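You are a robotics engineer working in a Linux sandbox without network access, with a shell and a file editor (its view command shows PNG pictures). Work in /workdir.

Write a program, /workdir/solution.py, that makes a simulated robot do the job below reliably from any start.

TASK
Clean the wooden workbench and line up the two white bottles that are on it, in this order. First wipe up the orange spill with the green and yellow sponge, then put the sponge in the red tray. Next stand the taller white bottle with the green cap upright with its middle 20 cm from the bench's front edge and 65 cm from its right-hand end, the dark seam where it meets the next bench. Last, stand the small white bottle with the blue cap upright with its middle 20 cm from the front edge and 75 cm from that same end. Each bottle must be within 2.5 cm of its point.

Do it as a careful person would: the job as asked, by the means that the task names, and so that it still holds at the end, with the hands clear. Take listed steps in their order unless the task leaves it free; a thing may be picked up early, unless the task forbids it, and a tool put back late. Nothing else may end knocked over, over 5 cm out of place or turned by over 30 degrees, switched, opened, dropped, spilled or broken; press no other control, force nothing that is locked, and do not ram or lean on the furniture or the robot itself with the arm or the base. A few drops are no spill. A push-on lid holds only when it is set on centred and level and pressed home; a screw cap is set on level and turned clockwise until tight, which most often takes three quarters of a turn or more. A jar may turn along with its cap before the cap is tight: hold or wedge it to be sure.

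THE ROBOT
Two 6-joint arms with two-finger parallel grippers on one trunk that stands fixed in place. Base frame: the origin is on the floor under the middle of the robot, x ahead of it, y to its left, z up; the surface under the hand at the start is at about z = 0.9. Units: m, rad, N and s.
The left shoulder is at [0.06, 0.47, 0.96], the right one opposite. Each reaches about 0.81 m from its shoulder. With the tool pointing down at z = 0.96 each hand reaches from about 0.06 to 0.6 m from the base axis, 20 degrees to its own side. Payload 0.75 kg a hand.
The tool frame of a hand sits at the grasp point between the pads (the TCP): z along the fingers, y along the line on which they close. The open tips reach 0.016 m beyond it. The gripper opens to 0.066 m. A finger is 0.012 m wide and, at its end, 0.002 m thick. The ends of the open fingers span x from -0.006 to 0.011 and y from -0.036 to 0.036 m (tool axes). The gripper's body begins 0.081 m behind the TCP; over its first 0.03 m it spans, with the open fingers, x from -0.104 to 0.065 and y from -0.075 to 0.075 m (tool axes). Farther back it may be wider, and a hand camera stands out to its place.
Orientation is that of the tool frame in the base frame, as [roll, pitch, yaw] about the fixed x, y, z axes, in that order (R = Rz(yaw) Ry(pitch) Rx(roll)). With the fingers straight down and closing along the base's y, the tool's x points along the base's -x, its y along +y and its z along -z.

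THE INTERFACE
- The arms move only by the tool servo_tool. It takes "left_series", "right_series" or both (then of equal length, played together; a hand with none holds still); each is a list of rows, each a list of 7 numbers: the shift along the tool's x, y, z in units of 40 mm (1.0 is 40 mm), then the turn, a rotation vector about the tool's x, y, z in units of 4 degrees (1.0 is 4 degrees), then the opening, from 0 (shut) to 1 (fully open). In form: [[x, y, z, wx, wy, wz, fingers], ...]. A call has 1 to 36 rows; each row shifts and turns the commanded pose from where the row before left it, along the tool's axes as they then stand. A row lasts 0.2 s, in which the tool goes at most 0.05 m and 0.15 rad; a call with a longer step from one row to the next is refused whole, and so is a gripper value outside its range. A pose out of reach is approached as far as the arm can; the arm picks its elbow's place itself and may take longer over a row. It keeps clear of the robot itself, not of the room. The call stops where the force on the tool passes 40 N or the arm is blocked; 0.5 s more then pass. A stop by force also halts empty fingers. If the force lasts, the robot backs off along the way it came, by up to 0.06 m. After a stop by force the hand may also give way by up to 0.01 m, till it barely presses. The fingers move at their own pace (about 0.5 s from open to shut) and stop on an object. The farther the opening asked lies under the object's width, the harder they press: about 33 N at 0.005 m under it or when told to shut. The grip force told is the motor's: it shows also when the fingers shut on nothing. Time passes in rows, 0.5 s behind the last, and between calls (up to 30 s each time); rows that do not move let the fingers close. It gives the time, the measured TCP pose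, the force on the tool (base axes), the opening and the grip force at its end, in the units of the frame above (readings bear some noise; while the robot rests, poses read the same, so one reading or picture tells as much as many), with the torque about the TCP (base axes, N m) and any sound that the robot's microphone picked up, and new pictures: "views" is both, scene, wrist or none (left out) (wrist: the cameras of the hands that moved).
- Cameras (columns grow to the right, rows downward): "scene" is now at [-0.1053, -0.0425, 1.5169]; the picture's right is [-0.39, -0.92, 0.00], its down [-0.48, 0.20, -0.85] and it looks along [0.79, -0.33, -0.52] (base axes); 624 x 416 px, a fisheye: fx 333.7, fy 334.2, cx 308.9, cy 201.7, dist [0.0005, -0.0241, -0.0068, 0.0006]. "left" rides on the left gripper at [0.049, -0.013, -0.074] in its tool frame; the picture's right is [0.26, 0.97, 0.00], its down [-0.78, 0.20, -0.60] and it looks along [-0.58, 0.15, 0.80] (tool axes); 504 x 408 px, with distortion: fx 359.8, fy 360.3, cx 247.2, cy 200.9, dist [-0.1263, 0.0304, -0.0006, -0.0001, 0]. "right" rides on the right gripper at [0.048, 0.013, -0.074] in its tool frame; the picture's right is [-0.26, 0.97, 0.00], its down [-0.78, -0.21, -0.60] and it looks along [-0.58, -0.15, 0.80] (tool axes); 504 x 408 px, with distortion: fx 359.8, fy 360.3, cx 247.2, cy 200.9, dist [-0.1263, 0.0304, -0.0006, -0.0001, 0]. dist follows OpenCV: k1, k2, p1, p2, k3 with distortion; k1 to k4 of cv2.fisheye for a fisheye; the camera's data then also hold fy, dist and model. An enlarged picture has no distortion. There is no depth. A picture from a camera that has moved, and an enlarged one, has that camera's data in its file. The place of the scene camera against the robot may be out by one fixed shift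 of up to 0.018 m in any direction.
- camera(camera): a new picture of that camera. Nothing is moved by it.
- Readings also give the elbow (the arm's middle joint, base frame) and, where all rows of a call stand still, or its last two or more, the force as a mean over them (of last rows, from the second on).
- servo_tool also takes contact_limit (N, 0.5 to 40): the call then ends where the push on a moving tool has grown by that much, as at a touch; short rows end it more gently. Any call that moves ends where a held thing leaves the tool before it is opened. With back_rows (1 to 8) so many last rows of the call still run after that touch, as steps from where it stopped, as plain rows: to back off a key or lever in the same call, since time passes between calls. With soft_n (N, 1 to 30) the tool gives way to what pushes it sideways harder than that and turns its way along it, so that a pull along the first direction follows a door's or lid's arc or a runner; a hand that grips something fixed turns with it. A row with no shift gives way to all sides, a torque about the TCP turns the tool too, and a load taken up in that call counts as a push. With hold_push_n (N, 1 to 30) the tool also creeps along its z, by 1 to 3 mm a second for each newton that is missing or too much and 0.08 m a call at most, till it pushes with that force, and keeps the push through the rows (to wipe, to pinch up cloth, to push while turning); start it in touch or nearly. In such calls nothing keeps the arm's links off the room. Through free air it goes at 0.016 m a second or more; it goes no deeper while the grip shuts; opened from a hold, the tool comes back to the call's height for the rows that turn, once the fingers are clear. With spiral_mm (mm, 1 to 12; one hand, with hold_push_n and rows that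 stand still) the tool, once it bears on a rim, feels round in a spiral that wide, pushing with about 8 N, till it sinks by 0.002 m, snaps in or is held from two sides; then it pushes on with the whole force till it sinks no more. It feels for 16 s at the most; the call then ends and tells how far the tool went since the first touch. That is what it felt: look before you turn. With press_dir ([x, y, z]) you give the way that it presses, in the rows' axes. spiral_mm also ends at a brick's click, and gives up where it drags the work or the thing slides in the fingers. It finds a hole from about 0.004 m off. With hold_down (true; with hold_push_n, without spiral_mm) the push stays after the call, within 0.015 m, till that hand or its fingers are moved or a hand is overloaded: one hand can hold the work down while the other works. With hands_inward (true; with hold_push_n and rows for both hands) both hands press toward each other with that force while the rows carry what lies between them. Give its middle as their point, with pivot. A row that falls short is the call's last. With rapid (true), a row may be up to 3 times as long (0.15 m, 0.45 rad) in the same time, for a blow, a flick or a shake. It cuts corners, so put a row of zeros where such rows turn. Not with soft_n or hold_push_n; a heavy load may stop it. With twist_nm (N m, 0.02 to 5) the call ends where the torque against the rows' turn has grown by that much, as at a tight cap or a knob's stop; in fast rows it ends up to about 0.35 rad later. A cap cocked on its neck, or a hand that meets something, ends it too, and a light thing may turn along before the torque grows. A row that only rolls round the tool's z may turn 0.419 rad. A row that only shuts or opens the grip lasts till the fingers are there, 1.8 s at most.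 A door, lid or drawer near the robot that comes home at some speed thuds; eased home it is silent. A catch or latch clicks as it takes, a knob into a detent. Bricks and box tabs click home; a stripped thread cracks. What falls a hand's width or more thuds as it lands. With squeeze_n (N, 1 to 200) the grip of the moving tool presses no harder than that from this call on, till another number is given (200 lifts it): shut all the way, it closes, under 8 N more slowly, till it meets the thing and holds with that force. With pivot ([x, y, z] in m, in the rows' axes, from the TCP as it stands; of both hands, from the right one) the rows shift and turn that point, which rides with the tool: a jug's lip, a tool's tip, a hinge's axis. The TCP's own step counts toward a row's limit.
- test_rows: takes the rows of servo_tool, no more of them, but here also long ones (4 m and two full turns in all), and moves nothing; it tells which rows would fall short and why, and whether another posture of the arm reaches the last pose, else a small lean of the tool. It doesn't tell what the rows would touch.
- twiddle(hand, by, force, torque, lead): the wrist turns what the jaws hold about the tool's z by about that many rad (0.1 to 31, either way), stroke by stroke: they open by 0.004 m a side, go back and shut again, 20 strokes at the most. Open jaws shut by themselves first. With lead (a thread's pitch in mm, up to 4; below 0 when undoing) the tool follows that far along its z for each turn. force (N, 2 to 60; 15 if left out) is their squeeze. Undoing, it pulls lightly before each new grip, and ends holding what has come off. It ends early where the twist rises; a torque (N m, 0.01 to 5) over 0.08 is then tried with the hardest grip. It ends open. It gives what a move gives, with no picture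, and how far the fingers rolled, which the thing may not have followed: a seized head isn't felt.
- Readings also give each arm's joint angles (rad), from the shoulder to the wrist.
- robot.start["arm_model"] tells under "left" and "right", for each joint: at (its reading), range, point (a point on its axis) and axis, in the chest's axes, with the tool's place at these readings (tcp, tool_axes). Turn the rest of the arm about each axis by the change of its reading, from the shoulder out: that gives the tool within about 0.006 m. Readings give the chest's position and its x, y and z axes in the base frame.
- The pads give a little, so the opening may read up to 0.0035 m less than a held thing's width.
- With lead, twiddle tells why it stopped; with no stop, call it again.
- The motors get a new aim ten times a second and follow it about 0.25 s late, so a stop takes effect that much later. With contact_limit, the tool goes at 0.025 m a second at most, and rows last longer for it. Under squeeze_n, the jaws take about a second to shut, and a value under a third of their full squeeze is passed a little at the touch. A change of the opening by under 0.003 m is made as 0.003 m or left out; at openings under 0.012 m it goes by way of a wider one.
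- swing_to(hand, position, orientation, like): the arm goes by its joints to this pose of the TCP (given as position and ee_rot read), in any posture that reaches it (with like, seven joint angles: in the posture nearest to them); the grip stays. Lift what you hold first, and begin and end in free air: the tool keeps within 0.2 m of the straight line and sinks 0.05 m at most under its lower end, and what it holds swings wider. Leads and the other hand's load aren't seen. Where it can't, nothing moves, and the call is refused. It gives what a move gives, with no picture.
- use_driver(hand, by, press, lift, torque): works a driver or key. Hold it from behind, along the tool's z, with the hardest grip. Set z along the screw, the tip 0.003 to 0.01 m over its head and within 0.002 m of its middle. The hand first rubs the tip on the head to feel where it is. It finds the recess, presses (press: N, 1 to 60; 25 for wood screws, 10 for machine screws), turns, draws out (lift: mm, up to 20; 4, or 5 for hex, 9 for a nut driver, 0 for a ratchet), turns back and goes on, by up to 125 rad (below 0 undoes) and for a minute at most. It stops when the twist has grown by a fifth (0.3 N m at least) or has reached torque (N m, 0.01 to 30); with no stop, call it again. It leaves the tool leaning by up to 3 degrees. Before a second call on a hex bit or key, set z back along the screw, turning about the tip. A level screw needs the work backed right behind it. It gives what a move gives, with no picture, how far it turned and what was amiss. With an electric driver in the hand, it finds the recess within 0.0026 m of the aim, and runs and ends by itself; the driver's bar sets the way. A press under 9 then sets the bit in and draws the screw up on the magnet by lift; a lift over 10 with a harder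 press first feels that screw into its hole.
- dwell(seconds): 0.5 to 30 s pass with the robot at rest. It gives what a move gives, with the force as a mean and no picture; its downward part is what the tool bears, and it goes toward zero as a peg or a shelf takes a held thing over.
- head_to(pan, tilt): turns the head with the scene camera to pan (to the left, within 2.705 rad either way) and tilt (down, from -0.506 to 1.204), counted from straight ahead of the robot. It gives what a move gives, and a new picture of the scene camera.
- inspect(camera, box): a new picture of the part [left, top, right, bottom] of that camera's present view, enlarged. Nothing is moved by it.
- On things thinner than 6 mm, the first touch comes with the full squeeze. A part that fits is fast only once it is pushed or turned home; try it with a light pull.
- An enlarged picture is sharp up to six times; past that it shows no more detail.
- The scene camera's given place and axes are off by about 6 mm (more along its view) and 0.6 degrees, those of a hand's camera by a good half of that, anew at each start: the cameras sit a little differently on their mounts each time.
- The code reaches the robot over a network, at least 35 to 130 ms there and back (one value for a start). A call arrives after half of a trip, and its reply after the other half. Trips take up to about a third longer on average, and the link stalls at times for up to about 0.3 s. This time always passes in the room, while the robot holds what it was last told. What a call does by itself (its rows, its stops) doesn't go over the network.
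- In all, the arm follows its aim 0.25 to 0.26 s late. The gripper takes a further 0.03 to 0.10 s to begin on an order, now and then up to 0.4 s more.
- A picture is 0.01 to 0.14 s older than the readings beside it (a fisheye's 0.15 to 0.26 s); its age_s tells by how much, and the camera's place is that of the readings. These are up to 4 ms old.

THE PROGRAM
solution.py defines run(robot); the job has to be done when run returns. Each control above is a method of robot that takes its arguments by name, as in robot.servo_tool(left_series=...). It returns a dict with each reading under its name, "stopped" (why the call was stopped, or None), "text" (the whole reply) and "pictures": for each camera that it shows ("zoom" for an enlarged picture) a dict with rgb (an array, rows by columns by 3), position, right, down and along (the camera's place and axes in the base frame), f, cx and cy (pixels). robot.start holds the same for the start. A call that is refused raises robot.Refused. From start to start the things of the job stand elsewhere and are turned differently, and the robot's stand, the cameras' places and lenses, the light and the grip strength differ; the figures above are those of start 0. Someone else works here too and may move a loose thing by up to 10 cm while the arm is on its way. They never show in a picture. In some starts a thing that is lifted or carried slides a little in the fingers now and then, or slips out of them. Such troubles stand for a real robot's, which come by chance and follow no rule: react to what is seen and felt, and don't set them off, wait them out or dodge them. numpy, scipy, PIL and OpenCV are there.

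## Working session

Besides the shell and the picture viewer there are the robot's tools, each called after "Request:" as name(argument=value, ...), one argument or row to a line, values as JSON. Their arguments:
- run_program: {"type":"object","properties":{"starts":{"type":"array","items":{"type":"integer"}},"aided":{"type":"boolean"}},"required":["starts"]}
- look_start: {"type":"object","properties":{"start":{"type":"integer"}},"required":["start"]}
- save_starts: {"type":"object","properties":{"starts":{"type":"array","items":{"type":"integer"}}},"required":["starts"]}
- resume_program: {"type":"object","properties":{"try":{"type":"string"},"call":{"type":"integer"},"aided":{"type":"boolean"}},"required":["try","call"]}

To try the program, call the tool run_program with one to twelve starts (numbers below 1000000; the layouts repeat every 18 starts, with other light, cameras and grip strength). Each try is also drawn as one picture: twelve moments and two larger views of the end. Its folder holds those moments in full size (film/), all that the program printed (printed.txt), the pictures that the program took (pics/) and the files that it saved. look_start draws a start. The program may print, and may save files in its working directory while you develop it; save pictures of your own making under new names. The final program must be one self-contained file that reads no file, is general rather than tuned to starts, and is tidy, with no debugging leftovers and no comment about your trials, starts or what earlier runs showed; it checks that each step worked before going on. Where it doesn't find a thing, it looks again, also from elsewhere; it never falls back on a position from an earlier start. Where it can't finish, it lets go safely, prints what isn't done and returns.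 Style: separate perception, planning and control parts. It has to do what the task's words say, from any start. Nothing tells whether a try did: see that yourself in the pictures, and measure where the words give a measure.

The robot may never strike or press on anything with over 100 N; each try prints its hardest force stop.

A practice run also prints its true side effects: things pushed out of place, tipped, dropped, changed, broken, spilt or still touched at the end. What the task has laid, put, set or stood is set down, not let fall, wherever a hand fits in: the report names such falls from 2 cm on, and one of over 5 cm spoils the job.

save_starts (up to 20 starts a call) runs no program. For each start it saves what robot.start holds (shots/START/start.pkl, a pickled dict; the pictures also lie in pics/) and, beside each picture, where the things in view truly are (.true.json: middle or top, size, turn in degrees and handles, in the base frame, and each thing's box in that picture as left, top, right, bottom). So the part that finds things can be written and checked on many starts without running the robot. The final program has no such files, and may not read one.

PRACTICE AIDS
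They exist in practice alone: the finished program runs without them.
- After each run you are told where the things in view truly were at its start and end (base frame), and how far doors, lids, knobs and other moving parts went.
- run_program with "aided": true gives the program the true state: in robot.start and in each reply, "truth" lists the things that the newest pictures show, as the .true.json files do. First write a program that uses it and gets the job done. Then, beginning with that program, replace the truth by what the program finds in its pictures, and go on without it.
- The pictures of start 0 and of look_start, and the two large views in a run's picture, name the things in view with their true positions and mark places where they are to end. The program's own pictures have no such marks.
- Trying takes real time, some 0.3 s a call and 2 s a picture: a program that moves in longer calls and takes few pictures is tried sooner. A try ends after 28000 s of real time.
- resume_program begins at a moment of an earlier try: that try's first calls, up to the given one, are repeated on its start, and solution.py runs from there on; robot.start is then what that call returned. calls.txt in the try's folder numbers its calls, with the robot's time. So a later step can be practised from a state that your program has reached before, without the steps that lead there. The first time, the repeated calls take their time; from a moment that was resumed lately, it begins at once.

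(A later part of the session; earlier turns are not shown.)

```bash
cd /workdir; cat src/a_geometry.py; cat src/b_perception.py
```

```text
"""Wipe up the spill, put the sponge in the red tray and line up the two white bottles.

The file has five parts: geometry, perception, planning, control and the job itself.
Lengths are in metres, angles in radians, and poses in the robot's base frame.
"""
from dataclasses import dataclass, replace
from functools import cached_property, partial
from itertools import chain, product

import cv2
import numpy as np
from scipy import ndimage
from scipy.optimize import least_squares
from scipy.spatial import cKDTree
from scipy.spatial.transform import Rotation

BENCH_Z = 0.9
UP = np.array([0.0, 0.0, 1.0])


class Setback(Exception):
    """A step did not work out; it may be tried again after a new look."""


# ======================================================================================
# Geometry: poses and the shapes of the things
# ======================================================================================

def unit(vectors):
    return vectors / np.maximum(np.linalg.norm(vectors, axis=-1, keepdims=True), 1e-9)


def turn(rotation_vector):
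    return Rotation.from_rotvec(rotation_vector).as_matrix()


def heading_of(vector):
    return np.arctan2(vector[1], vector[0])


def level_direction(heading):
    return np.array([np.cos(heading), np.sin(heading), 0.0])


def wrapped(angle):
    return (angle + np.pi) % (2 * np.pi) - np.pi


@dataclass(frozen=True, eq=False)
class Pose:
    position: np.ndarray
    axes: np.ndarray

    @staticmethod
    def level(position, heading=0.0):
        return Pose(np.asarray(position, float), turn(heading * UP))

    @staticmethod
    def motion(rotation_vector, shift, pivot):
        """The motion that turns about the pivot and then shifts."""
        axes = turn(rotation_vector)
        return Pose(pivot - axes @ pivot + shift, axes)

    def __matmul__(self, other):
        return Pose(self.apply(other.position), self.axes @ other.axes)

    def apply(self, points):
        return np.asarray(points, float) @ self.axes.T + self.position

    def inverse(self):
        return Pose(-self.axes.T @ self.position, self.axes.T)

    def shifted(self, shift):
        return Pose(self.position + shift, self.axes)

    def rotation_to(self, other):
        return Rotation.from_matrix(other.axes @ self.axes.T).as_rotvec()

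    def distance_to(self, other):
        return np.linalg.norm(other.position - self.position)

    def is_near(self, other, distance, angle):
        return self.distance_to(other) < distance and np.linalg.norm(self.rotation_to(other)) < angle

    def steps_through(self, waypoints, length, angle):
        """Poses on the way from this one through the waypoints, none further apart than given."""
        poses = []
        for start, end in zip([self] + waypoints, waypoints):
            shift, rotation = end.position - start.position, start.rotation_to(end)
            count = int(np.ceil(max(np.linalg.norm(shift) / length, np.linalg.norm(rotation) / angle, 1) - 1e-6))
            poses += [Pose(start.position + shift * t, turn(rotation * t) @ start.axes)
                      for t in np.arange(1, count + 1) / count]
        return poses

    @property
    def lean(self):
        """The angle between the pose's z axis and the vertical."""
        return np.arccos(np.clip(self.axes[2, 2], -1, 1))


IDENTITY = Pose.level((0, 0, 0))


def lathe(profile, count=32):
    """Rings of points about the z axis, one for each (radius, height)."""
    angles = np.linspace(0, 2 * np.pi, count, endpoint=False)
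    return np.array([(r * np.cos(a), r * np.sin(a), z) for r, z in profile for a in angles])


def slab(length, width, corner, heights):
    """Rounded rectangles of points, one at each height."""
    points = []
    for quarter, (sx, sy) in enumerate(((1, 1), (-1, 1), (-1, -1), (1, -1))):
        for a in (quarter + np.linspace(0, 1, 5)) * np.pi / 2:
            x = sx * (length / 2 - corner) + corner * np.cos(a)
            y = sy * (width / 2 - corner) + corner * np.sin(a)
            points += [(x, y, z) for z in heights]
    return np.array(points)


def box_skin(low, high, spacing, walls_only=False):
    """Points all over the faces of a box."""
    ticks = [np.linspace(a, b, int(np.ceil((b - a) / spacing)) + 1) for a, b in zip(low, high)]
    points = np.stack(np.meshgrid(*ticks), -1).reshape(-1, 3)
    outermost = np.isclose(points, low) | np.isclose(points, high)
    return points[outermost[:, :2 if walls_only else 3].any(axis=1)]


@dataclass(frozen=True, eq=False)
class Bottle:
    """A white bottle with a coloured cap. Its frame is at the foot, with z toward the cap."""
    name: str
    colour: str
    body: tuple
    cap: tuple
    grip_height: float

    @property
    def radius(self):
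        return max(r for r, _ in self.body)

    @property
    def height(self):
        return self.cap[-1][1]

    def radius_at(self, height):
        radii, heights = np.transpose(self.body + self.cap)
        return np.interp(height, heights, radii)

    @cached_property
    def skin(self):
        heights = np.linspace(0, self.height, int(self.height / 0.007))
        return lathe(zip(self.radius_at(heights), heights), 16)

    def parts(self, colours):
        """The convex parts, each with the mask of the colours that it can have."""
        own = colours.mask(self.colour)
        return [(lathe(self.cap), own), (lathe(self.body), own | colours.mask("white"))]


class Sponge:
    """The frame is at the middle, with x along the length and z toward the green face."""
    name = "sponge"
    size = np.array([0.095, 0.065, 0.032])
    skin = box_skin(-size / 2, size / 2, 0.008)
    green_layer = np.vstack([slab(0.095, 0.065, 0.008, (0.009, 0.015)), slab(0.093, 0.063, 0.007, (0.016,))])
    whole = slab(0.095, 0.065, 0.008, (-0.015, 0.015))

    def parts(self, colours):
        green = colours.mask("green")
        return [(self.green_layer, green), (self.whole, green | colours.mask("yellow"))]

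    def extent(self, pose):
        """Its length, breadth and height as it lies."""
        on_edge = abs(pose.axes[2, 1]) > abs(pose.axes[2, 2])
        return self.size[[0, 2, 1]] if on_edge else self.size

    def laid(self, pose, point, heading):
        """Its pose when it lies on a point, with this heading and the same face down as now."""
        upward = pose.axes[2, 1:]
        roll = np.round(np.arctan2(*upward) / (np.pi / 2)) * np.pi / 2
        return Pose(point + self.extent(pose)[2] / 2 * UP, turn(heading * UP) @ turn((roll, 0, 0)))


class Tray:
    """The frame is under the middle, with x along the length."""
    name = "red tray"
    inside, height, floor = np.array([0.154, 0.124]), 0.045, 0.004
    skin = np.vstack([box_skin((-0.082, -0.067, 0), (0.082, 0.067, 0.045), 0.006, walls_only=True),
                      box_skin((-0.077, -0.062, 0), (0.077, 0.062, 0.045), 0.006, walls_only=True)])
    whole = np.vstack([slab(0.165, 0.135, 0.008, (0.041, 0.045)), slab(0.158, 0.128, 0.008, (0.0,))])

    def walls_facing(self, point):
        """The walls whose outer sides face the point."""
        return [self.skin[sign * self.skin[:, axis] > self.inside[axis] / 2 - 0.001]
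                for axis, sign in product((0, 1), (-1, 1)) if sign * point[axis] > self.inside[axis] / 2]

    def parts(self, colours):
        return [(self.whole, colours.mask("red"))]


SPONGE, TRAY = Sponge(), Tray()
TALL_BOTTLE = Bottle("tall bottle", "green",
                     ((0.022, 0), (0.024, 0.003), (0.024, 0.087), (0.022, 0.092), (0.009, 0.104)),
                     ((0.011, 0.106), (0.003, 0.13)), grip_height=0.07)
SMALL_BOTTLE = Bottle("small bottle", "blue",
                      ((0.0145, 0), (0.016, 0.002), (0.016, 0.059), (0.0145, 0.063), (0.009, 0.071)),
                      ((0.011, 0.073), (0.003, 0.09)), grip_height=0.045)
BOTTLES = (TALL_BOTTLE, SMALL_BOTTLE)


# ======================================================================================
# Perception: pictures, colours and fitting shapes to them
# ======================================================================================

WOOD_RGB = np.array([0.70, 0.565, 0.36])
WOOD_HUE = 36.2


class Colours:
    """The colour classes of a picture, white-balanced on the bench's wood."""

    def __init__(self, rgb):
        image = cv2.GaussianBlur(rgb.astype(np.float32) / 255, (0, 0), 0.8)
        hue, saturation, value = cv2.split(cv2.cvtColor(image, cv2.COLOR_RGB2HSV))
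        wood = (abs(hue - WOOD_HUE) < 9) & (abs(saturation - 0.48) < 0.17) & (value > 0.35)
        if wood.mean() > 0.02:
            image *= (WOOD_RGB / np.median(image[wood], axis=0)).astype(np.float32)
        self.hue, self.saturation, self.value = cv2.split(cv2.cvtColor(image, cv2.COLOR_RGB2HSV))

    def mask(self, name):
        hue, saturation, value = self.hue, self.saturation, self.value
        if name == "dark":
            return value < 0.25
        if name == "arm":
            return (value < 0.25) | (value < 0.38) & (saturation < 0.25)
        if name == "white":
            return (saturation < 0.33) & (value > 0.36)
        middle, spread, least_saturation, least_value = {
            "green": (128, 50, 0.25, 0.10), "blue": (220, 28, 0.35, 0.15), "red": (0, 20, 0.55, 0.12),
            "yellow": (57, 14.5, 0.45, 0.3), "wood": (35, 7.5, 0.3, 0.28)}[name]
        return ((abs((hue - middle + 180) % 360 - 180) < spread)
                & (saturation > least_saturation) & (value > least_value))


class View:
    """A picture with its lens and the pose of its camera (x right, y down, z along)."""

    def __init__(self, picture, camera=None):
        self.rgb = np.ascontiguousarray(picture["rgb"])
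        axes = np.transpose([picture["right"], picture["down"], picture["along"]])
        self.camera = camera or Pose(np.array(picture["position"], float),
                                     Rotation.from_matrix(axes).as_matrix())
        self.focal = np.array([picture["f"], picture.get("fy", picture["f"])], float)
        self.centre = np.array([picture["cx"], picture["cy"]], float)
        self.size = np.array(self.rgb.shape[1::-1])
        self.lens, self.distortion = picture.get("model"), picture.get("dist")

    @cached_property
    def colours(self):
        return Colours(self.rgb)

    def _distorted(self, r):
        k = self.distortion
        if self.lens == "fisheye":
            a = np.arctan(r)
            return a * (1 + k[0] * a**2 + k[1] * a**4 + k[2] * a**6 + k[3] * a**8)
        if self.lens == "radial":
            return r * (1 + k[0] * r**2 + k[1] * r**4 + k[4] * r**6)
        return r

    def _flat(self, points):
        local = (np.asarray(points, float) - self.camera.position) @ self.camera.axes
        return local[..., :2] / np.maximum(local[..., 2:], 0.005)

    def project(self, points):
        flat = self._flat(points)
        radius = np.linalg.norm(flat, axis=-1, keepdims=True)
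        return unit(flat) * self._distorted(radius) * self.focal + self.centre

    def rays(self, pixels):
        bent = (np.asarray(pixels, float) - self.centre) / self.focal
        radius = np.linalg.norm(bent, axis=-1, keepdims=True)
        table = np.tan(np.linspace(0, 1.25, 2000))
        flat = unit(bent) * np.interp(radius, self._distorted(table), table)
        return unit(np.concatenate([flat, np.ones_like(radius)], -1) @ self.camera.axes.T)

    def on_level(self, pixels, z):
        return meet_level(self.camera.position, self.rays(pixels), z)

    def sample(self, image, points):
        """The image's values where the points show; NaN outside the picture."""
        return sample_pixels(image, self.project(points))

    def outline(self, solid, spacing=0.0015):
        """Points along the outline of a convex solid, and their outward normals in the picture."""
        corners = solid[cv2.convexHull(self._flat(solid).astype(np.float32), returnPoints=False)[:, 0]]
        edges = np.roll(corners, -1, axis=0) - corners
        lengths = np.maximum(np.linalg.norm(edges, axis=1), 1e-9)
        ends = np.cumsum(lengths)
        along = np.arange(spacing / 2, ends[-1], spacing)
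        index = np.searchsorted(ends, along)
        points = corners[index] + edges[index] * (1 - (ends[index] - along) / lengths[index])[:, None]
        tangents = unit(self.project(points + 1e-4 * unit(edges[index])) - self.project(points))
        return points, np.stack([tangents[:, 1], -tangents[:, 0]], axis=1)

    def silhouette(self, solid):
        mask = np.zeros(self.rgb.shape[:2], np.uint8)
        pixels = np.clip(self.project(self.outline(solid, 0.003)[0]), -2000, 3000)
        cv2.fillPoly(mask, [np.round(pixels * 8).astype(np.int32)], 1, shift=3)
        return mask > 0


def meet_level(origin, rays, z):
    return origin + rays * (z - origin[2]) / rays[..., 2:]


def sample_pixels(image, pixels):
    if image.ndim == 3:
        return np.stack([sample_pixels(image[..., c], pixels) for c in range(image.shape[2])], -1)
    return ndimage.map_coordinates(image.astype(np.float32), [pixels[..., 1], pixels[..., 0]],
                                   order=1, cval=np.nan)


def morph(mask, operation, size):
    kernel = cv2.getStructuringElement(cv2.MORPH_ELLIPSE, (size, size))
    return cv2.morphologyEx(mask.astype(np.uint8), operation, kernel) > 0


def blobs(mask, least_area):
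    count, labels, stats, _ = cv2.connectedComponentsWithStats(mask.astype(np.uint8))
    return [labels == i for i in range(1, count) if stats[i, cv2.CC_STAT_AREA] >= least_area]


def pixels_of(mask):
    return np.argwhere(mask)[:, ::-1].astype(float)


def overlap(a, b):
    return (a & b).sum() / max((a | b).sum(), 1)


def match_edges(view, solid, image, reach):
    """Pairs points of a solid's outline with the nearest places where a mask ends or colours change.

    Returns the points, their normals, the matched pixels, and how many points were in sight.
    """
    points, normals = view.outline(solid)
    pixels = view.project(points)
    offsets = np.arange(-reach - 6, reach + 7)
    profiles = sample_pixels(image, pixels[:, None] + offsets[:, None] * normals[:, None])
    edge = ndimage.correlate1d(profiles, np.array([1, 1, 1, 0, -1, -1, -1]) / 3, axis=1)
    if image.ndim == 3:
        edge = np.sqrt(np.linalg.norm(edge, axis=2) / 60)
    in_sight = np.isfinite(edge[:, reach + 6])
    edge = np.nan_to_num(edge).clip(0)
    peak = (edge * (1 - 0.4 * abs(offsets) / reach) * (abs(offsets) <= reach)).argmax(axis=1)
    rows = np.flatnonzero(in_sight & (edge[np.arange(len(peak)), peak] > 0.6))
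    window = peak[rows, None] + np.arange(-3, 4)
    weights = edge[rows[:, None], window] ** 2
    offset = (weights * offsets[window]).sum(axis=1) / weights.sum(axis=1)
    return points[rows], normals[rows], pixels[rows] + offset[:, None] * normals[rows], in_sight.sum()


def fit_pose(view, parts, pose, pivot, turn_spread, shift_spread, reaches=(12, 6, 3, 3), hidden=None):
    """Moves a thing till the outline of each part lies on the edges of that part's image.
< truncated lines 367-432 >

    def sums(slant):
        columns = np.arange(len(offsets)) + sheared(slant)[:, None]
        return np.take_along_axis(capped, columns.clip(0, len(offsets) - 1), axis=1).sum(axis=0)

    slant = max(np.arange(-most_slant, most_slant, 0.002), key=lambda s: sums(s).max())
    found, strengths = [], []
    for row, column in enumerate(sums(slant).argmax() + sheared(slant)):
        if slack <= column < len(offsets) - slack:
            peak = column - slack + response[row, column - slack:column + slack + 1].argmax()
            if abs(peak - column) < slack:
                before, top, after = response[row, peak - 1:peak + 2]
                fraction = 0.5 * (before - after) / min(before - 2 * top + after, -1e-9)
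                found.append(points[row, peak] + fraction * step * across)
                strengths.append(top)
    if len(found) < 0.25 * len(along):
        return None
    return np.array(found)[np.array(strengths) > 0.3 * np.percentile(strengths, 80)]


def calibrate_on_deck(view):
    """The head camera's true pose, from the outline of the robot's own deck; None if that fails."""
    given, spread = view.camera, np.array([0.012] * 3 + [0.014] * 3)
    back, front, side = DECK_BACK + 0.02, DECK_FRONT - 0.01, DECK_SIDE - 0.02
    edges = [((back, DECK_SIDE), (front, DECK_SIDE), 1), ((back, -DECK_SIDE), (front, -DECK_SIDE), 1),
             ((DECK_BACK, -side), (DECK_BACK, side), 0), ((DECK_FRONT, -side), (DECK_FRONT, side), 0)]
    state = np.zeros(6)

    def camera(x):
        return Pose.motion(x[:3] * spread[:3], x[3:] * spread[3:], given.position) @ given

    def misfits(x, sightings):
        pose = camera(x)
        return [meet_level(pose.position, rays @ pose.axes.T, DECK_Z)[:, axis] - value
                for rays, axis, value in sightings]

    for count, reach in ((3, 0.06), (4, 0.012)):
        sightings = []
        for start, end, axis in edges[:count]:
            points = trace_line(view, view.rgb, (*start, DECK_Z), (*end, DECK_Z), np.eye(3)[axis],
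                                reach, colour_step)
            if points is None:
                return None
            sightings.append((unit(points - view.camera.position) @ view.camera.axes, axis, start[axis]))
        state = least_squares(
            lambda x: np.concatenate([m * 1000 * np.sqrt(20 / len(m)) for m in misfits(x, sightings)] + [0.5 * x]),
            state, loss="soft_l1", f_scale=0.4).x
        view.camera = camera(state)
    worst = max(np.median(abs(m)) for m in misfits(state, sightings))
    return view.camera if worst < 0.0015 and abs(state).max() < 4 else None


def line_through(points):
    """The middle and the direction of a level line through points, ignoring strays."""
    dx, dy, x, y = cv2.fitLine(points[:, :2].astype(np.float32) * 1000, cv2.DIST_HUBER, 1.0, 0.01, 1e-4).ravel()
    return np.array([x / 1000, y / 1000, BENCH_Z]), np.array([dx, dy, 0.0])


def find_bench_front(view):
    """A pose on the line where the bench's wood ends toward the robot: x inward, y to the left."""
    points = trace_line(view, view.colours.mask("wood"), (0.28, -0.5, BENCH_Z), (0.28, 0.4, BENCH_Z),
                        (1, 0, 0), 0.14, rising_step, most_slant=0.15)
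    if points is None or len(points) < 100:
        return None
    middle, direction = line_through(points)
    return Pose.level(middle, heading_of(direction * np.sign(direction[1])) - np.pi / 2)


def find_bench_corner(view, front):
    """The top's front right corner (x inward, y to the left), where the seam bends down the front face."""
    inward, left = front.axes[:, 0], front.axes[:, 1]
    start = front.position + (-0.72 - front.position[1]) * left + 0.04 * inward
    value = view.colours.value
    points = trace_line(view, value, start, start + 0.25 * inward, left, 0.27, dark_line, most_slant=0.03)
    if points is None or len(points) < 40:
        return None
    seam = front.inverse().apply(points)[:, 1]
    seam = np.polyval(np.polyfit(front.inverse().apply(points)[:, 0], seam, 1), 0.02)
    insets, depths = np.arange(-0.02, 0.07, 0.001), np.arange(0.003, 0.022, 0.002)
    face = front.apply([[(inset, seam, -depth) for inset in insets] for depth in depths])
    darkness = np.nan_to_num(dark_line(view.sample(value, face))).mean(axis=0)
    if darkness.max() < 0.08:
        return None
    return front @ Pose.level((insets[darkness.argmax()], seam + 0.0035, 0))


# ---- The things on the bench ------------------------------------------------------------------

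FLAT_TURNS, FLAT_SHIFTS = (1e-4, 1e-4, 0.3), (0.02, 0.02, 1e-5)


def within_work_area(points):
    return (points[..., 0] > 0.17) & (points[..., 0] < 0.72) & (abs(points[..., 1]) < 0.58)


def axes_along(direction):
    """Axes with z along the direction and y level."""
    if abs(direction[2]) > 0.999:
        return np.eye(3)
    sideways = unit(np.cross(UP, direction))
    return np.stack([np.cross(sideways, direction), sideways, direction], axis=1)


def silhouettes(view, places, margin):
    covered = np.zeros(view.rgb.shape[:2], bool)
    for thing, pose in places.items():
        covered |= view.silhouette(pose.apply(thing.skin))
    return morph(covered, cv2.MORPH_DILATE, 2 * margin + 1)


def cover_of(view, thing, places):
    """Where other things may cover the thing."""
    covered = silhouettes(view, {other: pose for other, pose in places.items() if other not in (thing, TRAY)}, 2)
    if thing is SPONGE and TRAY in places:
        for wall in TRAY.walls_facing(places[TRAY].inverse().apply(view.camera.position)):
            covered |= view.silhouette(places[TRAY].apply(wall))
    return covered


def arm_mask(view, balls):
    """The black pixels near the balls (x, y, z, radius) that stand for the arms."""
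    near = np.zeros(view.rgb.shape[:2], np.uint8)
    depths = (balls[:, :3] - view.camera.position) @ view.camera.axes[:, 2]
    for pixel, radius, depth in zip(view.project(balls[:, :3]), balls[:, 3], depths):
        if depth > 0.15:
            cv2.circle(near, (int(pixel[0]), int(pixel[1])), int((radius + 0.02) * view.focal[0] / depth), 1, -1)
    return morph(view.colours.mask("arm") & (near > 0), cv2.MORPH_DILATE, 7)


def refit(view, thing, pose, hidden, reaches=(12, 6, 3, 3)):
    """Slides and turns a thing on the bench till it matches the view."""
    return fit_pose(view, thing.parts(view.colours), pose, pose.position, FLAT_TURNS, FLAT_SHIFTS, reaches, hidden)


def bottle_likeness(view, bottle, feet, directions, own, white):
    """How well bottles with these feet and axes would match the masks of their colours, from 0 to 1."""
    sideways = unit(np.cross(directions, feet - view.camera.position))
    either = np.maximum(own, white)

    def share(mask, heights, sides, margin=0.0):
        marks = np.array([(h, s * (bottle.radius_at(h) + margin)) for h in heights for s in sides])
        points = feet[:, None] + marks[:, :1] * directions[:, None] + marks[:, 1:] * sideways[:, None]
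        seen = view.sample(mask, points)
        return (np.nansum(seen, axis=1) + 0.25) / (np.isfinite(seen).sum(axis=1) + 0.5)

    cap = np.linspace(bottle.cap[0][1] + 0.002, bottle.height - 0.004, 3)
    shoulder = bottle.body[2][1]
    trunk = np.linspace(0.004, shoulder, 6)
    return (share(own, cap, (-0.5, 0, 0.5)) * share(either, trunk, (-0.75, 0, 0.75))
            * share(white, (shoulder - 0.004, shoulder), (-0.75, 0.75))
            * (1 - 0.7 * share(own, cap, (-1, 1), 0.005)) * (1 - 0.7 * share(either, trunk, (-1, 1), 0.005)))


def find_bottle(view, bottle, hidden):
    """The pose of a standing or lying bottle, or None."""
    own, white = (np.where(hidden, np.nan, view.colours.mask(name)) for name in (bottle.colour, "white"))
    pixels = pixels_of(own > 0)
    pixels = pixels[::len(pixels) // 3000 + 1]
    cap_height = (bottle.cap[0][1] + bottle.height) / 2
    best = (0.0, None)
    for direction in [UP] + [level_direction(a) for a in np.radians(np.arange(0, 360, 10))]:
        standing = direction is UP
        caps = view.on_level(pixels, BENCH_Z + (cap_height if standing else bottle.radius))
        feet = caps[within_work_area(caps)] - cap_height * direction
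        feet = feet if standing else feet[view.sample(white, feet + bottle.body[2][1] * direction) > 0.5]
        if len(feet):
            likeness = bottle_likeness(view, bottle, feet, np.tile(direction, (len(feet), 1)), own, white)
            score = likeness.max() * (1.0 if standing else 0.85)
            if score > best[0]:
                best = (score, Pose(feet[likeness.argmax()], axes_along(direction)))
    score, pose = best
    return refit(view, bottle, pose, hidden, (5, 3, 3))[0] if score > 0.3 else None


def find_box(view, thing, rests, hidden):
    """The pose of the tray or the sponge, which lies on the bench in one of the given ways; or None."""
    parts = thing.parts(view.colours)
    masks = [morph(mask & ~hidden, cv2.MORPH_OPEN, 3) for _, mask in parts]

    def match(pose, near):
        return min(overlap(view.silhouette(pose.apply(solid)) & ~hidden, mask & near)
                   for (solid, _), mask in zip(parts, masks))

    least_area = (0.03 * view.focal[0] / np.linalg.norm(view.camera.position - (0.4, 0, BENCH_Z))) ** 2
    best = (0.0, None)
    for blob in blobs(morph(masks[-1], cv2.MORPH_CLOSE, 7), least_area):
        middle = view.on_level(pixels_of(blob).mean(axis=0), BENCH_Z + 0.02)
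        if within_work_area(middle) and (blob & masks[0]).any():
            guesses = [Pose.level((*middle[:2], BENCH_Z), a) @ rest
                       for rest in rests for a in np.radians(np.arange(0, 180, 15))]
            guesses.sort(key=lambda guess: -match(guess, blob))
            for guess in guesses[:3] if match(guesses[0], blob) > 0.25 else []:
                pose = refit(view, thing, guess, hidden)[0]
                near = blob | view.silhouette(pose.apply(thing.whole))
                best = max(best, (match(pose, near), pose), key=lambda scored: scored[0])
    return best[1] if best[0] > 0.55 else None


def find_thing(view, thing, hidden):
    if thing is TRAY:
        return find_box(view, TRAY, [IDENTITY], hidden)
    if thing is SPONGE:
        rolled = [Pose(np.zeros(3), turn((quarter * np.pi / 2, 0, 0))) for quarter in range(4)]
        return find_box(view, SPONGE, [SPONGE.laid(pose, np.zeros(3), 0) for pose in rolled], hidden)
    return find_bottle(view, thing, hidden)


def bare_share(view, thing, pose):
    """The share of the thing's silhouette in which bare bench shows."""
    margin = 0.005 * view.focal[0] / np.linalg.norm(pose.position - view.camera.position)
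    inside = morph(view.silhouette(pose.apply(thing.skin)), cv2.MORPH_ERODE, 2 * int(margin) + 1)
    return (view.colours.mask("wood") & inside).sum() / max(inside.sum(), 1)


def displacement(thing, before, after):
    """How far a thing's surface has moved between two poses, its symmetries aside."""
    return cKDTree(after.apply(thing.skin)).query(before.apply(thing.skin))[0].max()


def bench_grid(low, high, spacing):
    ticks = [np.arange(a, b, spacing) for a, b in zip(low, high)]
    return np.stack(np.meshgrid(*ticks, [BENCH_Z], indexing="ij"), -1)[:, :, 0]


def find_orange(view, corner, least_area):
    """Points all over the patches that are both redder and more saturated than the wood."""
    colours, spacing = view.colours, 0.002
    bare = morph(colours.mask("wood"), cv2.MORPH_ERODE, 7)
    orange = (cv2.medianBlur(colours.hue, 5) < WOOD_HUE - 1.8) & (cv2.medianBlur(colours.saturation, 5) > 0.55)
    grid = bench_grid((corner.position[0] + 0.01, -0.58), (0.72, 0.58), spacing)
    patches = blobs(view.sample(orange & bare, grid) > 0.5, least_area / spacing**2)
    return [grid[patch] for patch in sorted(patches, key=np.sum, reverse=True)]


def find_clutter(view, corner, places):
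    """Points over the places where something other than the job's things covers the wood."""
    grid = bench_grid((corner.position[0] + 0.02, -0.58), (0.72, 0.58), 0.005)
    other = ~view.colours.mask("wood") & ~silhouettes(view, places, 6)
    return grid[morph(view.sample(other, grid) > 0.5, cv2.MORPH_OPEN, 8)] + 0.03 * UP


# ---- The things, seen from a hand ------------------------------------------------------------

FULL_GAP = 0.066


def finger_solid(side, gap, base=-0.02):
    """A finger from its tip back to z = base, in the tool frame."""
    share = (0.016 - base) / 0.036
    ends = [(0.016, -0.0012, 0.0085, 0.001),
            (base, -0.0012 - 0.0066 * share, 0.0085 + 0.0083 * share, 0.001 + 0.0125 * share)]
    return np.array([(x, side * (gap / 2 + y), z) for z, x0, x1, thickness in ends
                     for x in (x0, x1) for y in (0, thickness)])


def calibrate_on_fingers(view, gap):
    """The hand camera's true pose in the tool frame, from a view given in that frame; or None."""
    parts = [(finger_solid(side, gap), view.colours.mask("dark")) for side in (-1, 1)]
    seen, support = fit_pose(view, parts, IDENTITY, view.camera.position, 0.005, 0.004, (30, 15, 6, 3, 3))
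    return seen.inverse() @ view.camera if support > 0.45 else None


def finger_mask(view, hand, gap):
    fingers = [view.silhouette(hand.apply(finger_solid(side, gap, base=-0.04))) for side in (-1, 1)]
    return morph(fingers[0] | fingers[1], cv2.MORPH_DILATE, 7)


def search_near(view, parts, pose, hidden, reach=0.03):
    """Shifts a thing by up to reach to where it best covers its colours."""
    marks = []
    for solid, mask in parts:
        points, _ = view.outline(pose.apply(solid), 0.004)
        outward = unit(points - points.mean(axis=0))
        image = np.where(hidden, np.nan, mask)
        marks += [(image, points - 0.003 * outward, 1), (image, points + 0.004 * outward, -1)]
    ticks = np.arange(-reach, reach + 0.001, 0.003)
    shifts = np.array(list(product(ticks, ticks, (-0.012, 0, 0.012)))) @ view.camera.axes.T
    scores = -0.1 * np.linalg.norm(shifts, axis=1) / reach
    for image, points, sign in marks:
        seen = view.sample(image, points + shifts[:, None])
        scores += sign * (np.nansum(seen, axis=1) + 2) / (np.isfinite(seen).sum(axis=1) + 4) / len(parts)
    return pose.shifted(shifts[scores.argmax()])


def sight_from_hand(view, thing, expected, hand, gap, search=True):
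    """Where a hand's camera sees a thing that should be near the expected pose, or None."""
    parts, hidden = thing.parts(view.colours), finger_mask(view, hand, gap)
    guess = search_near(view, parts, expected, hidden) if search else expected
    seen, support = fit_pose(view, parts[:1], guess, guess.position, 0.04, 0.008, (24, 16, 8, 4, 3), hidden)
    if support > 0.3 and thing in BOTTLES:
        # Shaded white is hard to tell from wood by its colour, so the body is matched by contrast.
        parts = [parts[0], (parts[1][0], view.rgb)]
        seen, support = fit_pose(view, parts, seen, seen.position, 0.04, 0.004, (14, 8, 4, 3), hidden)
    return seen if support > 0.45 else None
```

```bash
cd /workdir; sed -n 155,228p src/b_perception.py; cat src/c_planning.py
```

```text
def fit_pose(view, parts, pose, pivot, turn_spread, shift_spread, reaches=(12, 6, 3, 3), hidden=None):
    """Moves a thing till the outline of each part lies on the edges of that part's image.

    The spreads say how far it may be expected to turn about the pivot and to shift, by axis.
    Returns the pose and the share of the visible outline that has an edge under it.
    """
    spread = np.concatenate([np.broadcast_to(turn_spread, 3), np.broadcast_to(shift_spread, 3)])
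    images = [cv2.GaussianBlur(image.astype(np.float32), (0, 0), 0.6) for _, image in parts]
    for image in images if hidden is not None else ():
        image[hidden] = np.nan
    state, support = np.zeros(6), 0.0

    def moved(x):
        return Pose.motion(x[:3] * spread[:3], x[3:] * spread[3:], pivot) @ pose

    for reach in reaches:
        now = moved(state)
        found = [match_edges(view, now.apply(solid), image, reach) for (solid, _), image in zip(parts, images)]
        points, normals, targets = (np.vstack([f[i] for f in found]) for i in range(3))
        if len(points) < 15:
            return now, 0.0
        points = now.inverse().apply(points)
        softness, weight = max(1.0, reach / 3), np.sqrt(min(1.0, 40 / len(points)))

        def misfit(x):
            return ((view.project(moved(x).apply(points)) - targets) * normals).sum(axis=1)

        def residuals(x):
            error = misfit(x) / softness
            return np.concatenate([weight * softness * np.sign(error) * np.sqrt(np.log1p(error**2)), x])

        state = least_squares(residuals, state, method="lm", max_nfev=150).x
        support = (abs(misfit(state)) < 2.5).sum() / sum(f[3] for f in found)
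    return moved(state), support


# ---- Straight edges: the robot's deck and the bench -------------------------------------

DECK_Z, DECK_BACK, DECK_FRONT, DECK_SIDE = 0.8828, -0.2325, 0.1549, 0.5583


def colour_step(strip):
    return np.linalg.norm(ndimage.gaussian_filter1d(strip, 1.5, axis=1, order=1), axis=2)


def rising_step(strip):
    return ndimage.gaussian_filter1d(strip, 3, axis=1, order=1).clip(0)


def dark_line(strip):
    smooth = ndimage.gaussian_filter1d(strip, 1.5, axis=1)
    return (np.minimum(np.roll(smooth, 9, axis=1), np.roll(smooth, -9, axis=1)) - smooth).clip(0)


def trace_line(view, image, start, end, across, reach, respond, most_slant=0.05):
    """Points on the strongest straight feature within reach of a level line, a millimetre at a time.

    Returns None if no feature runs along a good part of the line.
    """
    start, end, across = np.array([start, end, across], float)
    length, step, slack = np.linalg.norm(end - start), 0.001, 4
    along, offsets = np.linspace(0, 1, int(length / 0.004)), np.arange(-reach, reach, step)
    points = start + along[:, None, None] * (end - start) + offsets[:, None] * across
    response = np.nan_to_num(respond(view.sample(image, points)))
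    capped = np.minimum(response, np.percentile(response.max(axis=1), 50))

    def sheared(slant):
        return np.round(slant * length * (along - 0.5) / step).astype(int)

    def sums(slant):
        columns = np.arange(len(offsets)) + sheared(slant)[:, None]
        return np.take_along_axis(capped, columns.clip(0, len(offsets) - 1), axis=1).sum(axis=0)



# ======================================================================================
# Planning: what the arms reach, what they keep clear of, and which way they go
# ======================================================================================

STANDOFF, LIFT = 0.08, 0.02
SPONGE_GRIP_DEPTH = 0.006
FREE_DEPTH = 0.38  # Machines stand on the bench beyond this distance from its front edge.
HEADINGS = np.radians(np.arange(-180, 180, 12))
# How far the leading fingertip is outside the sponge's side and under its top, and how the hand leans.
STRADDLE = ((0.009, -0.012, 0.3), (0.009, 0.009, 0.3), (-0.004, 0.009, 0.3), (-0.013, 0.009, 0.0))
WIPING_PATTERN = np.array([(-1, -1), (-1, 1), (0, 1), (0, -1), (1, -1), (1, 1),
                           (-1, 1), (-1, 0), (1, 0), (1, -1), (-1, -1), (0, 0)])


def tool_pose(position, heading, tilt):
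    """A hand whose fingers point down and are then swung toward the heading by the tilt."""
    axes = turn(heading * UP) @ turn((0, -tilt, 0)) @ np.diag([-1.0, 1.0, -1.0])
    return Pose(np.asarray(position, float), axes)


def backed(hand, distance):
    return hand.shifted(-distance * hand.axes[:, 2])


def stands(pose):
    return pose.lean < 0.5


def stacked(poses):
    return np.array([pose.position for pose in poses]), np.array([pose.axes for pose in poses])


def dot(a, b):
    return (a * b).sum(axis=-1)


@dataclass(frozen=True, eq=False)
class Scene:
    """The bench's front right corner, the poses of the job's things, and points on other clutter."""
    corner: Pose
    places: dict
    clutter: np.ndarray

    def having(self, thing, pose):
        return replace(self, places={**self.places, thing: pose})

    def in_tray(self, points, slack=0.0):
        return (abs(self.places[TRAY].inverse().apply(points)[..., :2]) < TRAY.inside / 2 + slack).all()

    def rests_in_tray(self):
        tray = self.places[TRAY]
        headings = heading_of(tray.axes[:, 0]) + np.radians([q + a for q in range(0, 360, 90) for a in (-12, 0, 12)])
        return [rest for x, y in ((0, 0), (0.012, 0), (-0.012, 0), (0, 0.012), (0, -0.012))
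                for rest in lying_on(SPONGE, self.places[SPONGE], tray.apply((x, y, TRAY.floor)), headings)]


@dataclass(frozen=True, eq=False)
class Load:
    """A held thing with its pose in the tool frame."""
    thing: object
    hold: Pose

    def hand_at(self, pose):
        return pose @ self.hold.inverse()

    def stays_up(self, hands):
        """Whether it keeps off the bench while the hand goes through these poses."""
        lowest = [(hand @ self.hold).apply(self.thing.skin)[:, 2].min() for hand in hands]
        return min(lowest) > min(lowest[0], lowest[-1], BENCH_Z + 0.012) - 0.003


class ArmShape:
    """An arm's reach and the room that it takes."""

    def __init__(self, start, side):
        model = start["arm_model"][side]
        shoulder, elbow, wrist = (np.array(model["point"][joint]) for joint in (1, 3, 5))
        self.side = side
        self.shoulder = shoulder + start["chest position"]
        self.upper, self.fore, self.hand = np.linalg.norm([elbow - shoulder, wrist - elbow, model["tcp"] - wrist], axis=1)
        sign = 1 if side == "left" else -1
        self.park = tool_pose((0.27, sign * 0.485 - 0.035, 1.15), 0, 0)
        self.vantages = [tool_pose((0.4, sign * y, 1.15), -sign * np.pi / 2, 0) for y in (0.4, 0.15)]
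        fingers = [(0.004, s * (FULL_GAP / 2 + y), z, r) for s in (-1, 1) for y, z, r in (
            (-0.003, 0.011, 0.006), (-0.001, 0, 0.009), (0.002, -0.015, 0.012), (0.005, -0.035, 0.016),
            (0.012, -0.06, 0.02))]
        rail = [(0, y, -0.1, 0.026) for y in (-0.054, -0.018, 0.018, 0.054)]
        mounts = [(0.049, -sign * 0.013, -0.08, 0.02), (-0.045, 0, -0.1, 0.03), (-0.085, 0, -0.09, 0.032)]
        self.hand_balls = np.array(fingers + rail + mounts + [(0, 0, z, 0.04) for z in (-0.13, -0.165, -0.2)])

    def _elbows_and_wrists(self, positions, axes):
        wrists = positions - self.hand * axes[:, :, 2]
        spans = np.linalg.norm(wrists - self.shoulder, axis=1, keepdims=True)
        outward = (wrists - self.shoulder) / spans
        along = np.minimum((self.upper**2 - self.fore**2 + spans**2) / (2 * spans), self.upper)
        upward = unit(UP - outward * outward[:, 2:])
        return self.shoulder + along * outward + np.sqrt((self.upper**2 - along**2).clip(0)) * upward, wrists

    def ease(self, poses):
        """How freely the arm reaches each pose: 1 is with ease, below 0 is not at all."""
        positions, axes = stacked(poses)
        elbows, wrists = self._elbows_and_wrists(positions, axes)
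        forearm, fingers, closing = unit(wrists - elbows), axes[:, :, 2], axes[:, :, 1]
        elbow_axis, wrist_axis = unit(np.cross(UP, wrists - self.shoulder)), unit(np.cross(forearm, fingers))
        span = np.linalg.norm(wrists - self.shoulder, axis=1)
        bend, swivel, roll = (np.arccos(dot(a, b).clip(-1, 1))
                              for a, b in ((forearm, fingers), (elbow_axis, wrist_axis), (wrist_axis, closing)))
        return np.min([(self.upper + self.fore - 0.01 - span) / 0.03, (span - 0.2) / 0.05, (bend - 0.25) / 0.2,
                       (2.1 - bend) / 0.2, (1.9 - swivel) / 0.6, (2.9 - roll) / 0.3], axis=0).clip(max=1)

    def comfort(self, hand):
        """From 0 down: the further the hand is turned from facing away from the shoulder, the lower."""
        facing = heading_of(hand.axes[:, 1]) - np.pi / 2
        return -0.35 * abs(wrapped(facing - heading_of(hand.position - self.shoulder)))

    def balls(self, poses):
        """For each pose, balls (x, y, z, radius) that fill the hand and the forearm."""
        positions, axes = stacked(poses)
        elbows, wrists = self._elbows_and_wrists(positions, axes)
        hand = positions[:, None] + self.hand_balls[:, :3] @ axes.transpose(0, 2, 1)
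        forearm = wrists[:, None] + np.linspace(0.15, 1, 6)[:, None] * (elbows - wrists)[:, None]
        radii = np.tile(np.append(self.hand_balls[:, 3], [0.035] * 6), (len(poses), 1))
        return np.dstack([np.hstack([hand, forearm]), radii])


def grasps(thing, pose):
    """Hand poses that take the thing as it stands or lies, each with how much it is liked."""
    if thing is SPONGE:
        point = pose.position + (SPONGE.extent(pose)[2] / 2 - SPONGE_GRIP_DEPTH) * UP
        headings = heading_of(pose.axes[:, 0]) + np.array([0, np.pi])
        tilts, liked = (-20, 0, 12, 20, 25, 30, 38), 25
    elif stands(pose):
        point, headings, tilts, liked = pose.apply(thing.grip_height * UP), HEADINGS, (15, 25, 35, 45, 52, 58), 45
    else:
        point = pose.apply(thing.grip_height * UP) + 0.003 * UP
        headings = heading_of(pose.axes[:, 2]) + np.array([0, np.pi])
        tilts, liked = (-45, -35, 0, 20, 35, 45), 35
    return [(tool_pose(point, heading, np.radians(tilt)), -abs(tilt - liked) / 60)
            for heading in headings for tilt in tilts]


def standing_on(point):
    return [Pose.level(point, heading) for heading in HEADINGS]


def lying_on(thing, pose, point, headings=HEADINGS):
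    """Poses of a thing that lies on a point, turned to each heading, with the same side down as now."""
    if thing is SPONGE:
        return [SPONGE.laid(pose, point, heading) for heading in headings]
    return [Pose(point + thing.radius * UP - thing.height / 2 * direction, axes_along(direction))
            for direction in map(level_direction, headings)]


@dataclass(frozen=True, eq=False)
class Pick:
    shape: ArmShape
    hand: Pose
    load: Load
    score: float

    def is_like(self, other):
        return self.shape is other.shape and self.hand.is_near(other.hand, 0.02, 0.3)


class Planner:
    """Plans how to handle one thing among all the others. Picks that have failed are tried last."""

    def __init__(self, scene, shapes, thing=None, failed=()):
        self.scene, self.shapes, self.thing, self.failed = scene, shapes, thing, failed
        self.pose = scene.places.get(thing)
        skins = [pose.apply(other.skin) for other, pose in scene.places.items() if other is not thing]
        self.obstacles = cKDTree(np.vstack(skins + [scene.clutter]))

    def clearance(self, points):
        return self.obstacles.query(points, distance_upper_bound=0.12)[0]

    def merit(self, shape, poses, load=None, ample=0.022):
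        """For each hand pose the lesser of its ease and its clearance: 1 is ample, below 0 is impossible."""
        merit = shape.ease(poses)
        reached = np.flatnonzero(merit > -0.5)
        if len(reached):
            poses = [poses[i] for i in reached]
            balls = shape.balls(poses)
            clearance = (self.clearance(balls[..., :3]) - balls[..., 3]).min(axis=1)
            if load:
                skin = load.hold.apply(load.thing.skin[::3])
                carried = self.clearance(np.array([pose.apply(skin) for pose in poses]))
                clearance = np.minimum(clearance, carried.min(axis=1))
            x, _, z, radius = balls[:, balls[0, :, 3] > 0.015].T
            within = np.minimum(z - BENCH_Z, self.scene.corner.position[0] + FREE_DEPTH - x) - radius
            merit[reached] = np.min([merit[reached], (clearance - 0.005) / ample, within.min(axis=0) / 0.015], axis=0)
        return merit

    def stop_merit(self, shape, hands, load=None):
        """How well the hand can stand at each pose, come and go along its fingers, and lift its load."""
        merit = self.merit(shape, hands, load)
        for index in np.flatnonzero(merit > 0):
            hand = hands[index]
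            passing = [backed(hand, STANDOFF * share) for share in (0.33, 0.67, 1)] + [hand.shifted(LIFT * UP)]
            merit[index] = min(merit[index], self.merit(shape, passing).min())
        return merit

    def route(self, shape, start, end, load=None):
        """Waypoints that lead safely from start to end, low down with a load; or None."""
        rotation = start.rotation_to(end)
        rotations = [rotation] + [rotation - 2 * np.pi * unit(rotation)] * int(np.linalg.norm(rotation) > 2)
        sideways = unit(np.cross(UP, end.position - start.position))
        detours = sorted(((6 + 2 * steep if load else 0.5) * rise + 2 * abs(sidestep), rise, steep, sidestep)
                         for rise, steep in [(0, False), *product((0.025, 0.05, 0.09, 0.14), (False, True))]
                         for sidestep in (0, 0.05, -0.05, 0.1, -0.1, 0.16, -0.16))
        least_cost, best = np.inf, None
        for (cost, rise, steep, sidestep), rotation in product(detours, rotations):
            if cost > least_cost:
                break
            top = min(start.position[2], end.position[2]) + rise
            first, last = (pose.shifted(max(top - pose.position[2], 0) * UP) for pose in (start, end))
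            middle = Pose((first.position + last.position) / 2 + sidestep * sideways, turn(rotation / 2) @ start.axes)
            waypoints = [first] * steep + [middle, last, end]
            poses = [start] + start.steps_through(waypoints, 0.015, 0.15)
            merit = self.merit(shape, poses, load, ample=0.04)
            cost += 0.5 * ((1 - merit) ** 3).sum()
            if cost < least_cost and merit.min() > min(merit[0], 0) - 0.05 and (not load or load.stays_up(poses)):
                least_cost, best = cost, waypoints
        return best

    @cached_property
    def picks(self):
        """The possible ways to take the thing, best first."""
        hands, likings = zip(*grasps(self.thing, self.pose))
        picks = [Pick(shape, hand, Load(self.thing, hand.inverse() @ self.pose), merit + liking + shape.comfort(hand))
                 for shape in self.shapes
                 for merit, liking, hand in zip(self.stop_merit(shape, hands), likings, hands) if merit > 0]
        picks = [replace(pick, score=pick.score - 0.5 * sum(map(pick.is_like, self.failed))) for pick in picks]
        return sorted(picks, key=lambda pick: -pick.score)

    def set_downs(self, shape, load, rests):
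        """The hand poses that leave the load in one of the rests, with their scores, best first."""
        hands = [load.hand_at(rest) for rest in rests]
        scored = [(merit + shape.comfort(hand), hand)
                  for merit, hand in zip(self.stop_merit(shape, hands, load), hands) if merit > 0]
        return sorted(scored, key=lambda entry: -entry[0])

    def carry(self, shape, start, load, rests):
        """The hand pose that leaves the load in a rest, and the way to just above it; or None."""
        for _, hand in self.set_downs(shape, load, rests)[:4]:
            height = TRAY.height + 0.015 if self.scene.in_tray(hand.apply(load.hold.position)) else LIFT
            way = self.route(shape, start, hand.shifted(height * UP), load)
            if way:
                return hand, way
        return None

    def transfer(self, rests):
        """The best pick from which one arm can bring the thing to one of the rests, or None."""
        options = []
        for pick in self.picks:
            if options and pick.score + 1 < max(score for score, _ in options):
                break
            set_downs = self.set_downs(pick.shape, pick.load, rests)
            if set_downs:
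                options.append((pick.score + set_downs[0][0], pick))
        for _, pick in sorted(options, key=lambda option: -option[0])[:5]:
            if self.carry(pick.shape, pick.hand.shifted(LIFT * UP), pick.load, rests):
                return pick
        return None

    def free_spots(self, shunned):
        """Open places on the bench, away from the shunned points, nearest to the thing first."""
        front = self.scene.corner.position[0]
        spots = bench_grid((front + 0.075, -0.35), (front + 0.26, 0.36), 0.035).reshape(-1, 3)
        room = np.minimum(self.clearance(spots + 0.03 * UP), cKDTree(shunned).query(spots)[0])
        cost = np.linalg.norm(spots - self.pose.position, axis=1) + 0.5 * abs(spots[:, 1]) - 4 * room.clip(max=0.12)
        return [spots[i] for i in np.argsort(cost) if room[i] > 0.075]

    def ways_to_rest(self, shunned):
        """Lists of poses in which the thing can rest on the free spots; the poses of a list are alike."""
        spots = self.free_spots(shunned)[:24:2]
        lying = [[rest] for spot in spots for rest in lying_on(self.thing, self.pose, spot, HEADINGS[::3])]
        if self.thing is SPONGE:
            return lying
        return [standing_on(spot) for spot in spots] + ([] if stands(self.pose) else lying)

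    def put_aside(self, shunned, helps):
        """A pick and the rests that bring the thing to a free spot, where it helps the scene; or None."""
        for rests in self.ways_to_rest(shunned) if self.picks else ():
            pick = self.transfer(rests)
            if pick and helps(self.scene.having(self.thing, rests[0])):
                return pick, rests
        return None

    def straddle(self, pick):
        """Hand poses that bring the fingers down round the sponge, which is nearly as broad as they open.

        The hand leans so that one fingertip goes down first, well outside the sponge. That finger keeps
        nudging the sponge while the hand rights itself, which leaves all the spare room to the other one.
        """
        _, breadth, height = SPONGE.extent(self.pose)

        def led_by(side):
            across = side * pick.hand.axes[:, 1]
            edge = self.pose.position + breadth / 2 * across + height / 2 * UP
            poses = []
            for outside, depth, lean in STRADDLE:
                axes = turn(lean * np.cross(UP, across)) @ pick.hand.axes
                tip = axes @ (0.006, side * FULL_GAP / 2, 0.016)
                poses.append(Pose(edge + outside * across - depth * UP - tip, axes))
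            return poses + [pick.hand.shifted(-0.016 * across)]

        return max(led_by(1), led_by(-1), key=lambda poses: self.merit(pick.shape, poses, pick.load).sum())

    def strokes(self, shape, load, spill):
        """A score and the hand poses that rub the sponge to and fro over the spill's points; or None."""
        middle, size = (spill.min(axis=0) + spill.max(axis=0)) / 2, SPONGE.extent(self.pose)[:2]
        shares, best = np.linspace(1, 0, 6), None
        for rest in lying_on(SPONGE, self.pose, middle):
            centre, level = load.hand_at(rest), turn(heading_of(rest.axes[:, 0]) * UP)[:, :2]
            if shape.ease([centre])[0] < -0.5:
                continue
            spots = (spill - middle) @ level
            sweep = np.maximum(abs(spots).max(axis=0) + 0.025 - size / 2, 0.022)
            offsets, merits = [], []
            for corner in WIPING_PATTERN * sweep:
                merit = self.merit(shape, [centre.shifted(level @ corner * share) for share in shares], load)
                if merit.max() > 0.2:
                    offsets.append(corner * shares[np.argmax(merit > 0.2)])
                    merits.append(merit[np.argmax(merit > 0.2)])
            if len(offsets) < 4:
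                continue
            overhang = (size / 2 - abs(spots[:, None] - np.array(offsets))).min(axis=2).max(axis=1)
            score = 4 * np.mean((overhang / 0.015).clip(0, 1)) - 4 + np.mean(merits) + shape.comfort(centre)
            if (overhang > 0).mean() > 0.7 and (best is None or score > best[0]):
                best = (score, [centre.shifted(level @ offset) for offset in offsets])
        return best

    def wiping_pick(self, spill):
        """The best pick of the sponge for wiping, if possible one that also takes it to the tray; or None."""
        options, rests = [], self.scene.rests_in_tray()
        for pick in self.picks[:12]:
            strokes = self.strokes(pick.shape, pick.load, spill)
            if strokes:
                onward = [1.5 + score for score, _ in self.set_downs(pick.shape, pick.load, rests)]
                options.append((pick.score + strokes[0] + max(onward, default=0), pick))
        return max(options, key=lambda option: option[0])[1] if options else None
```

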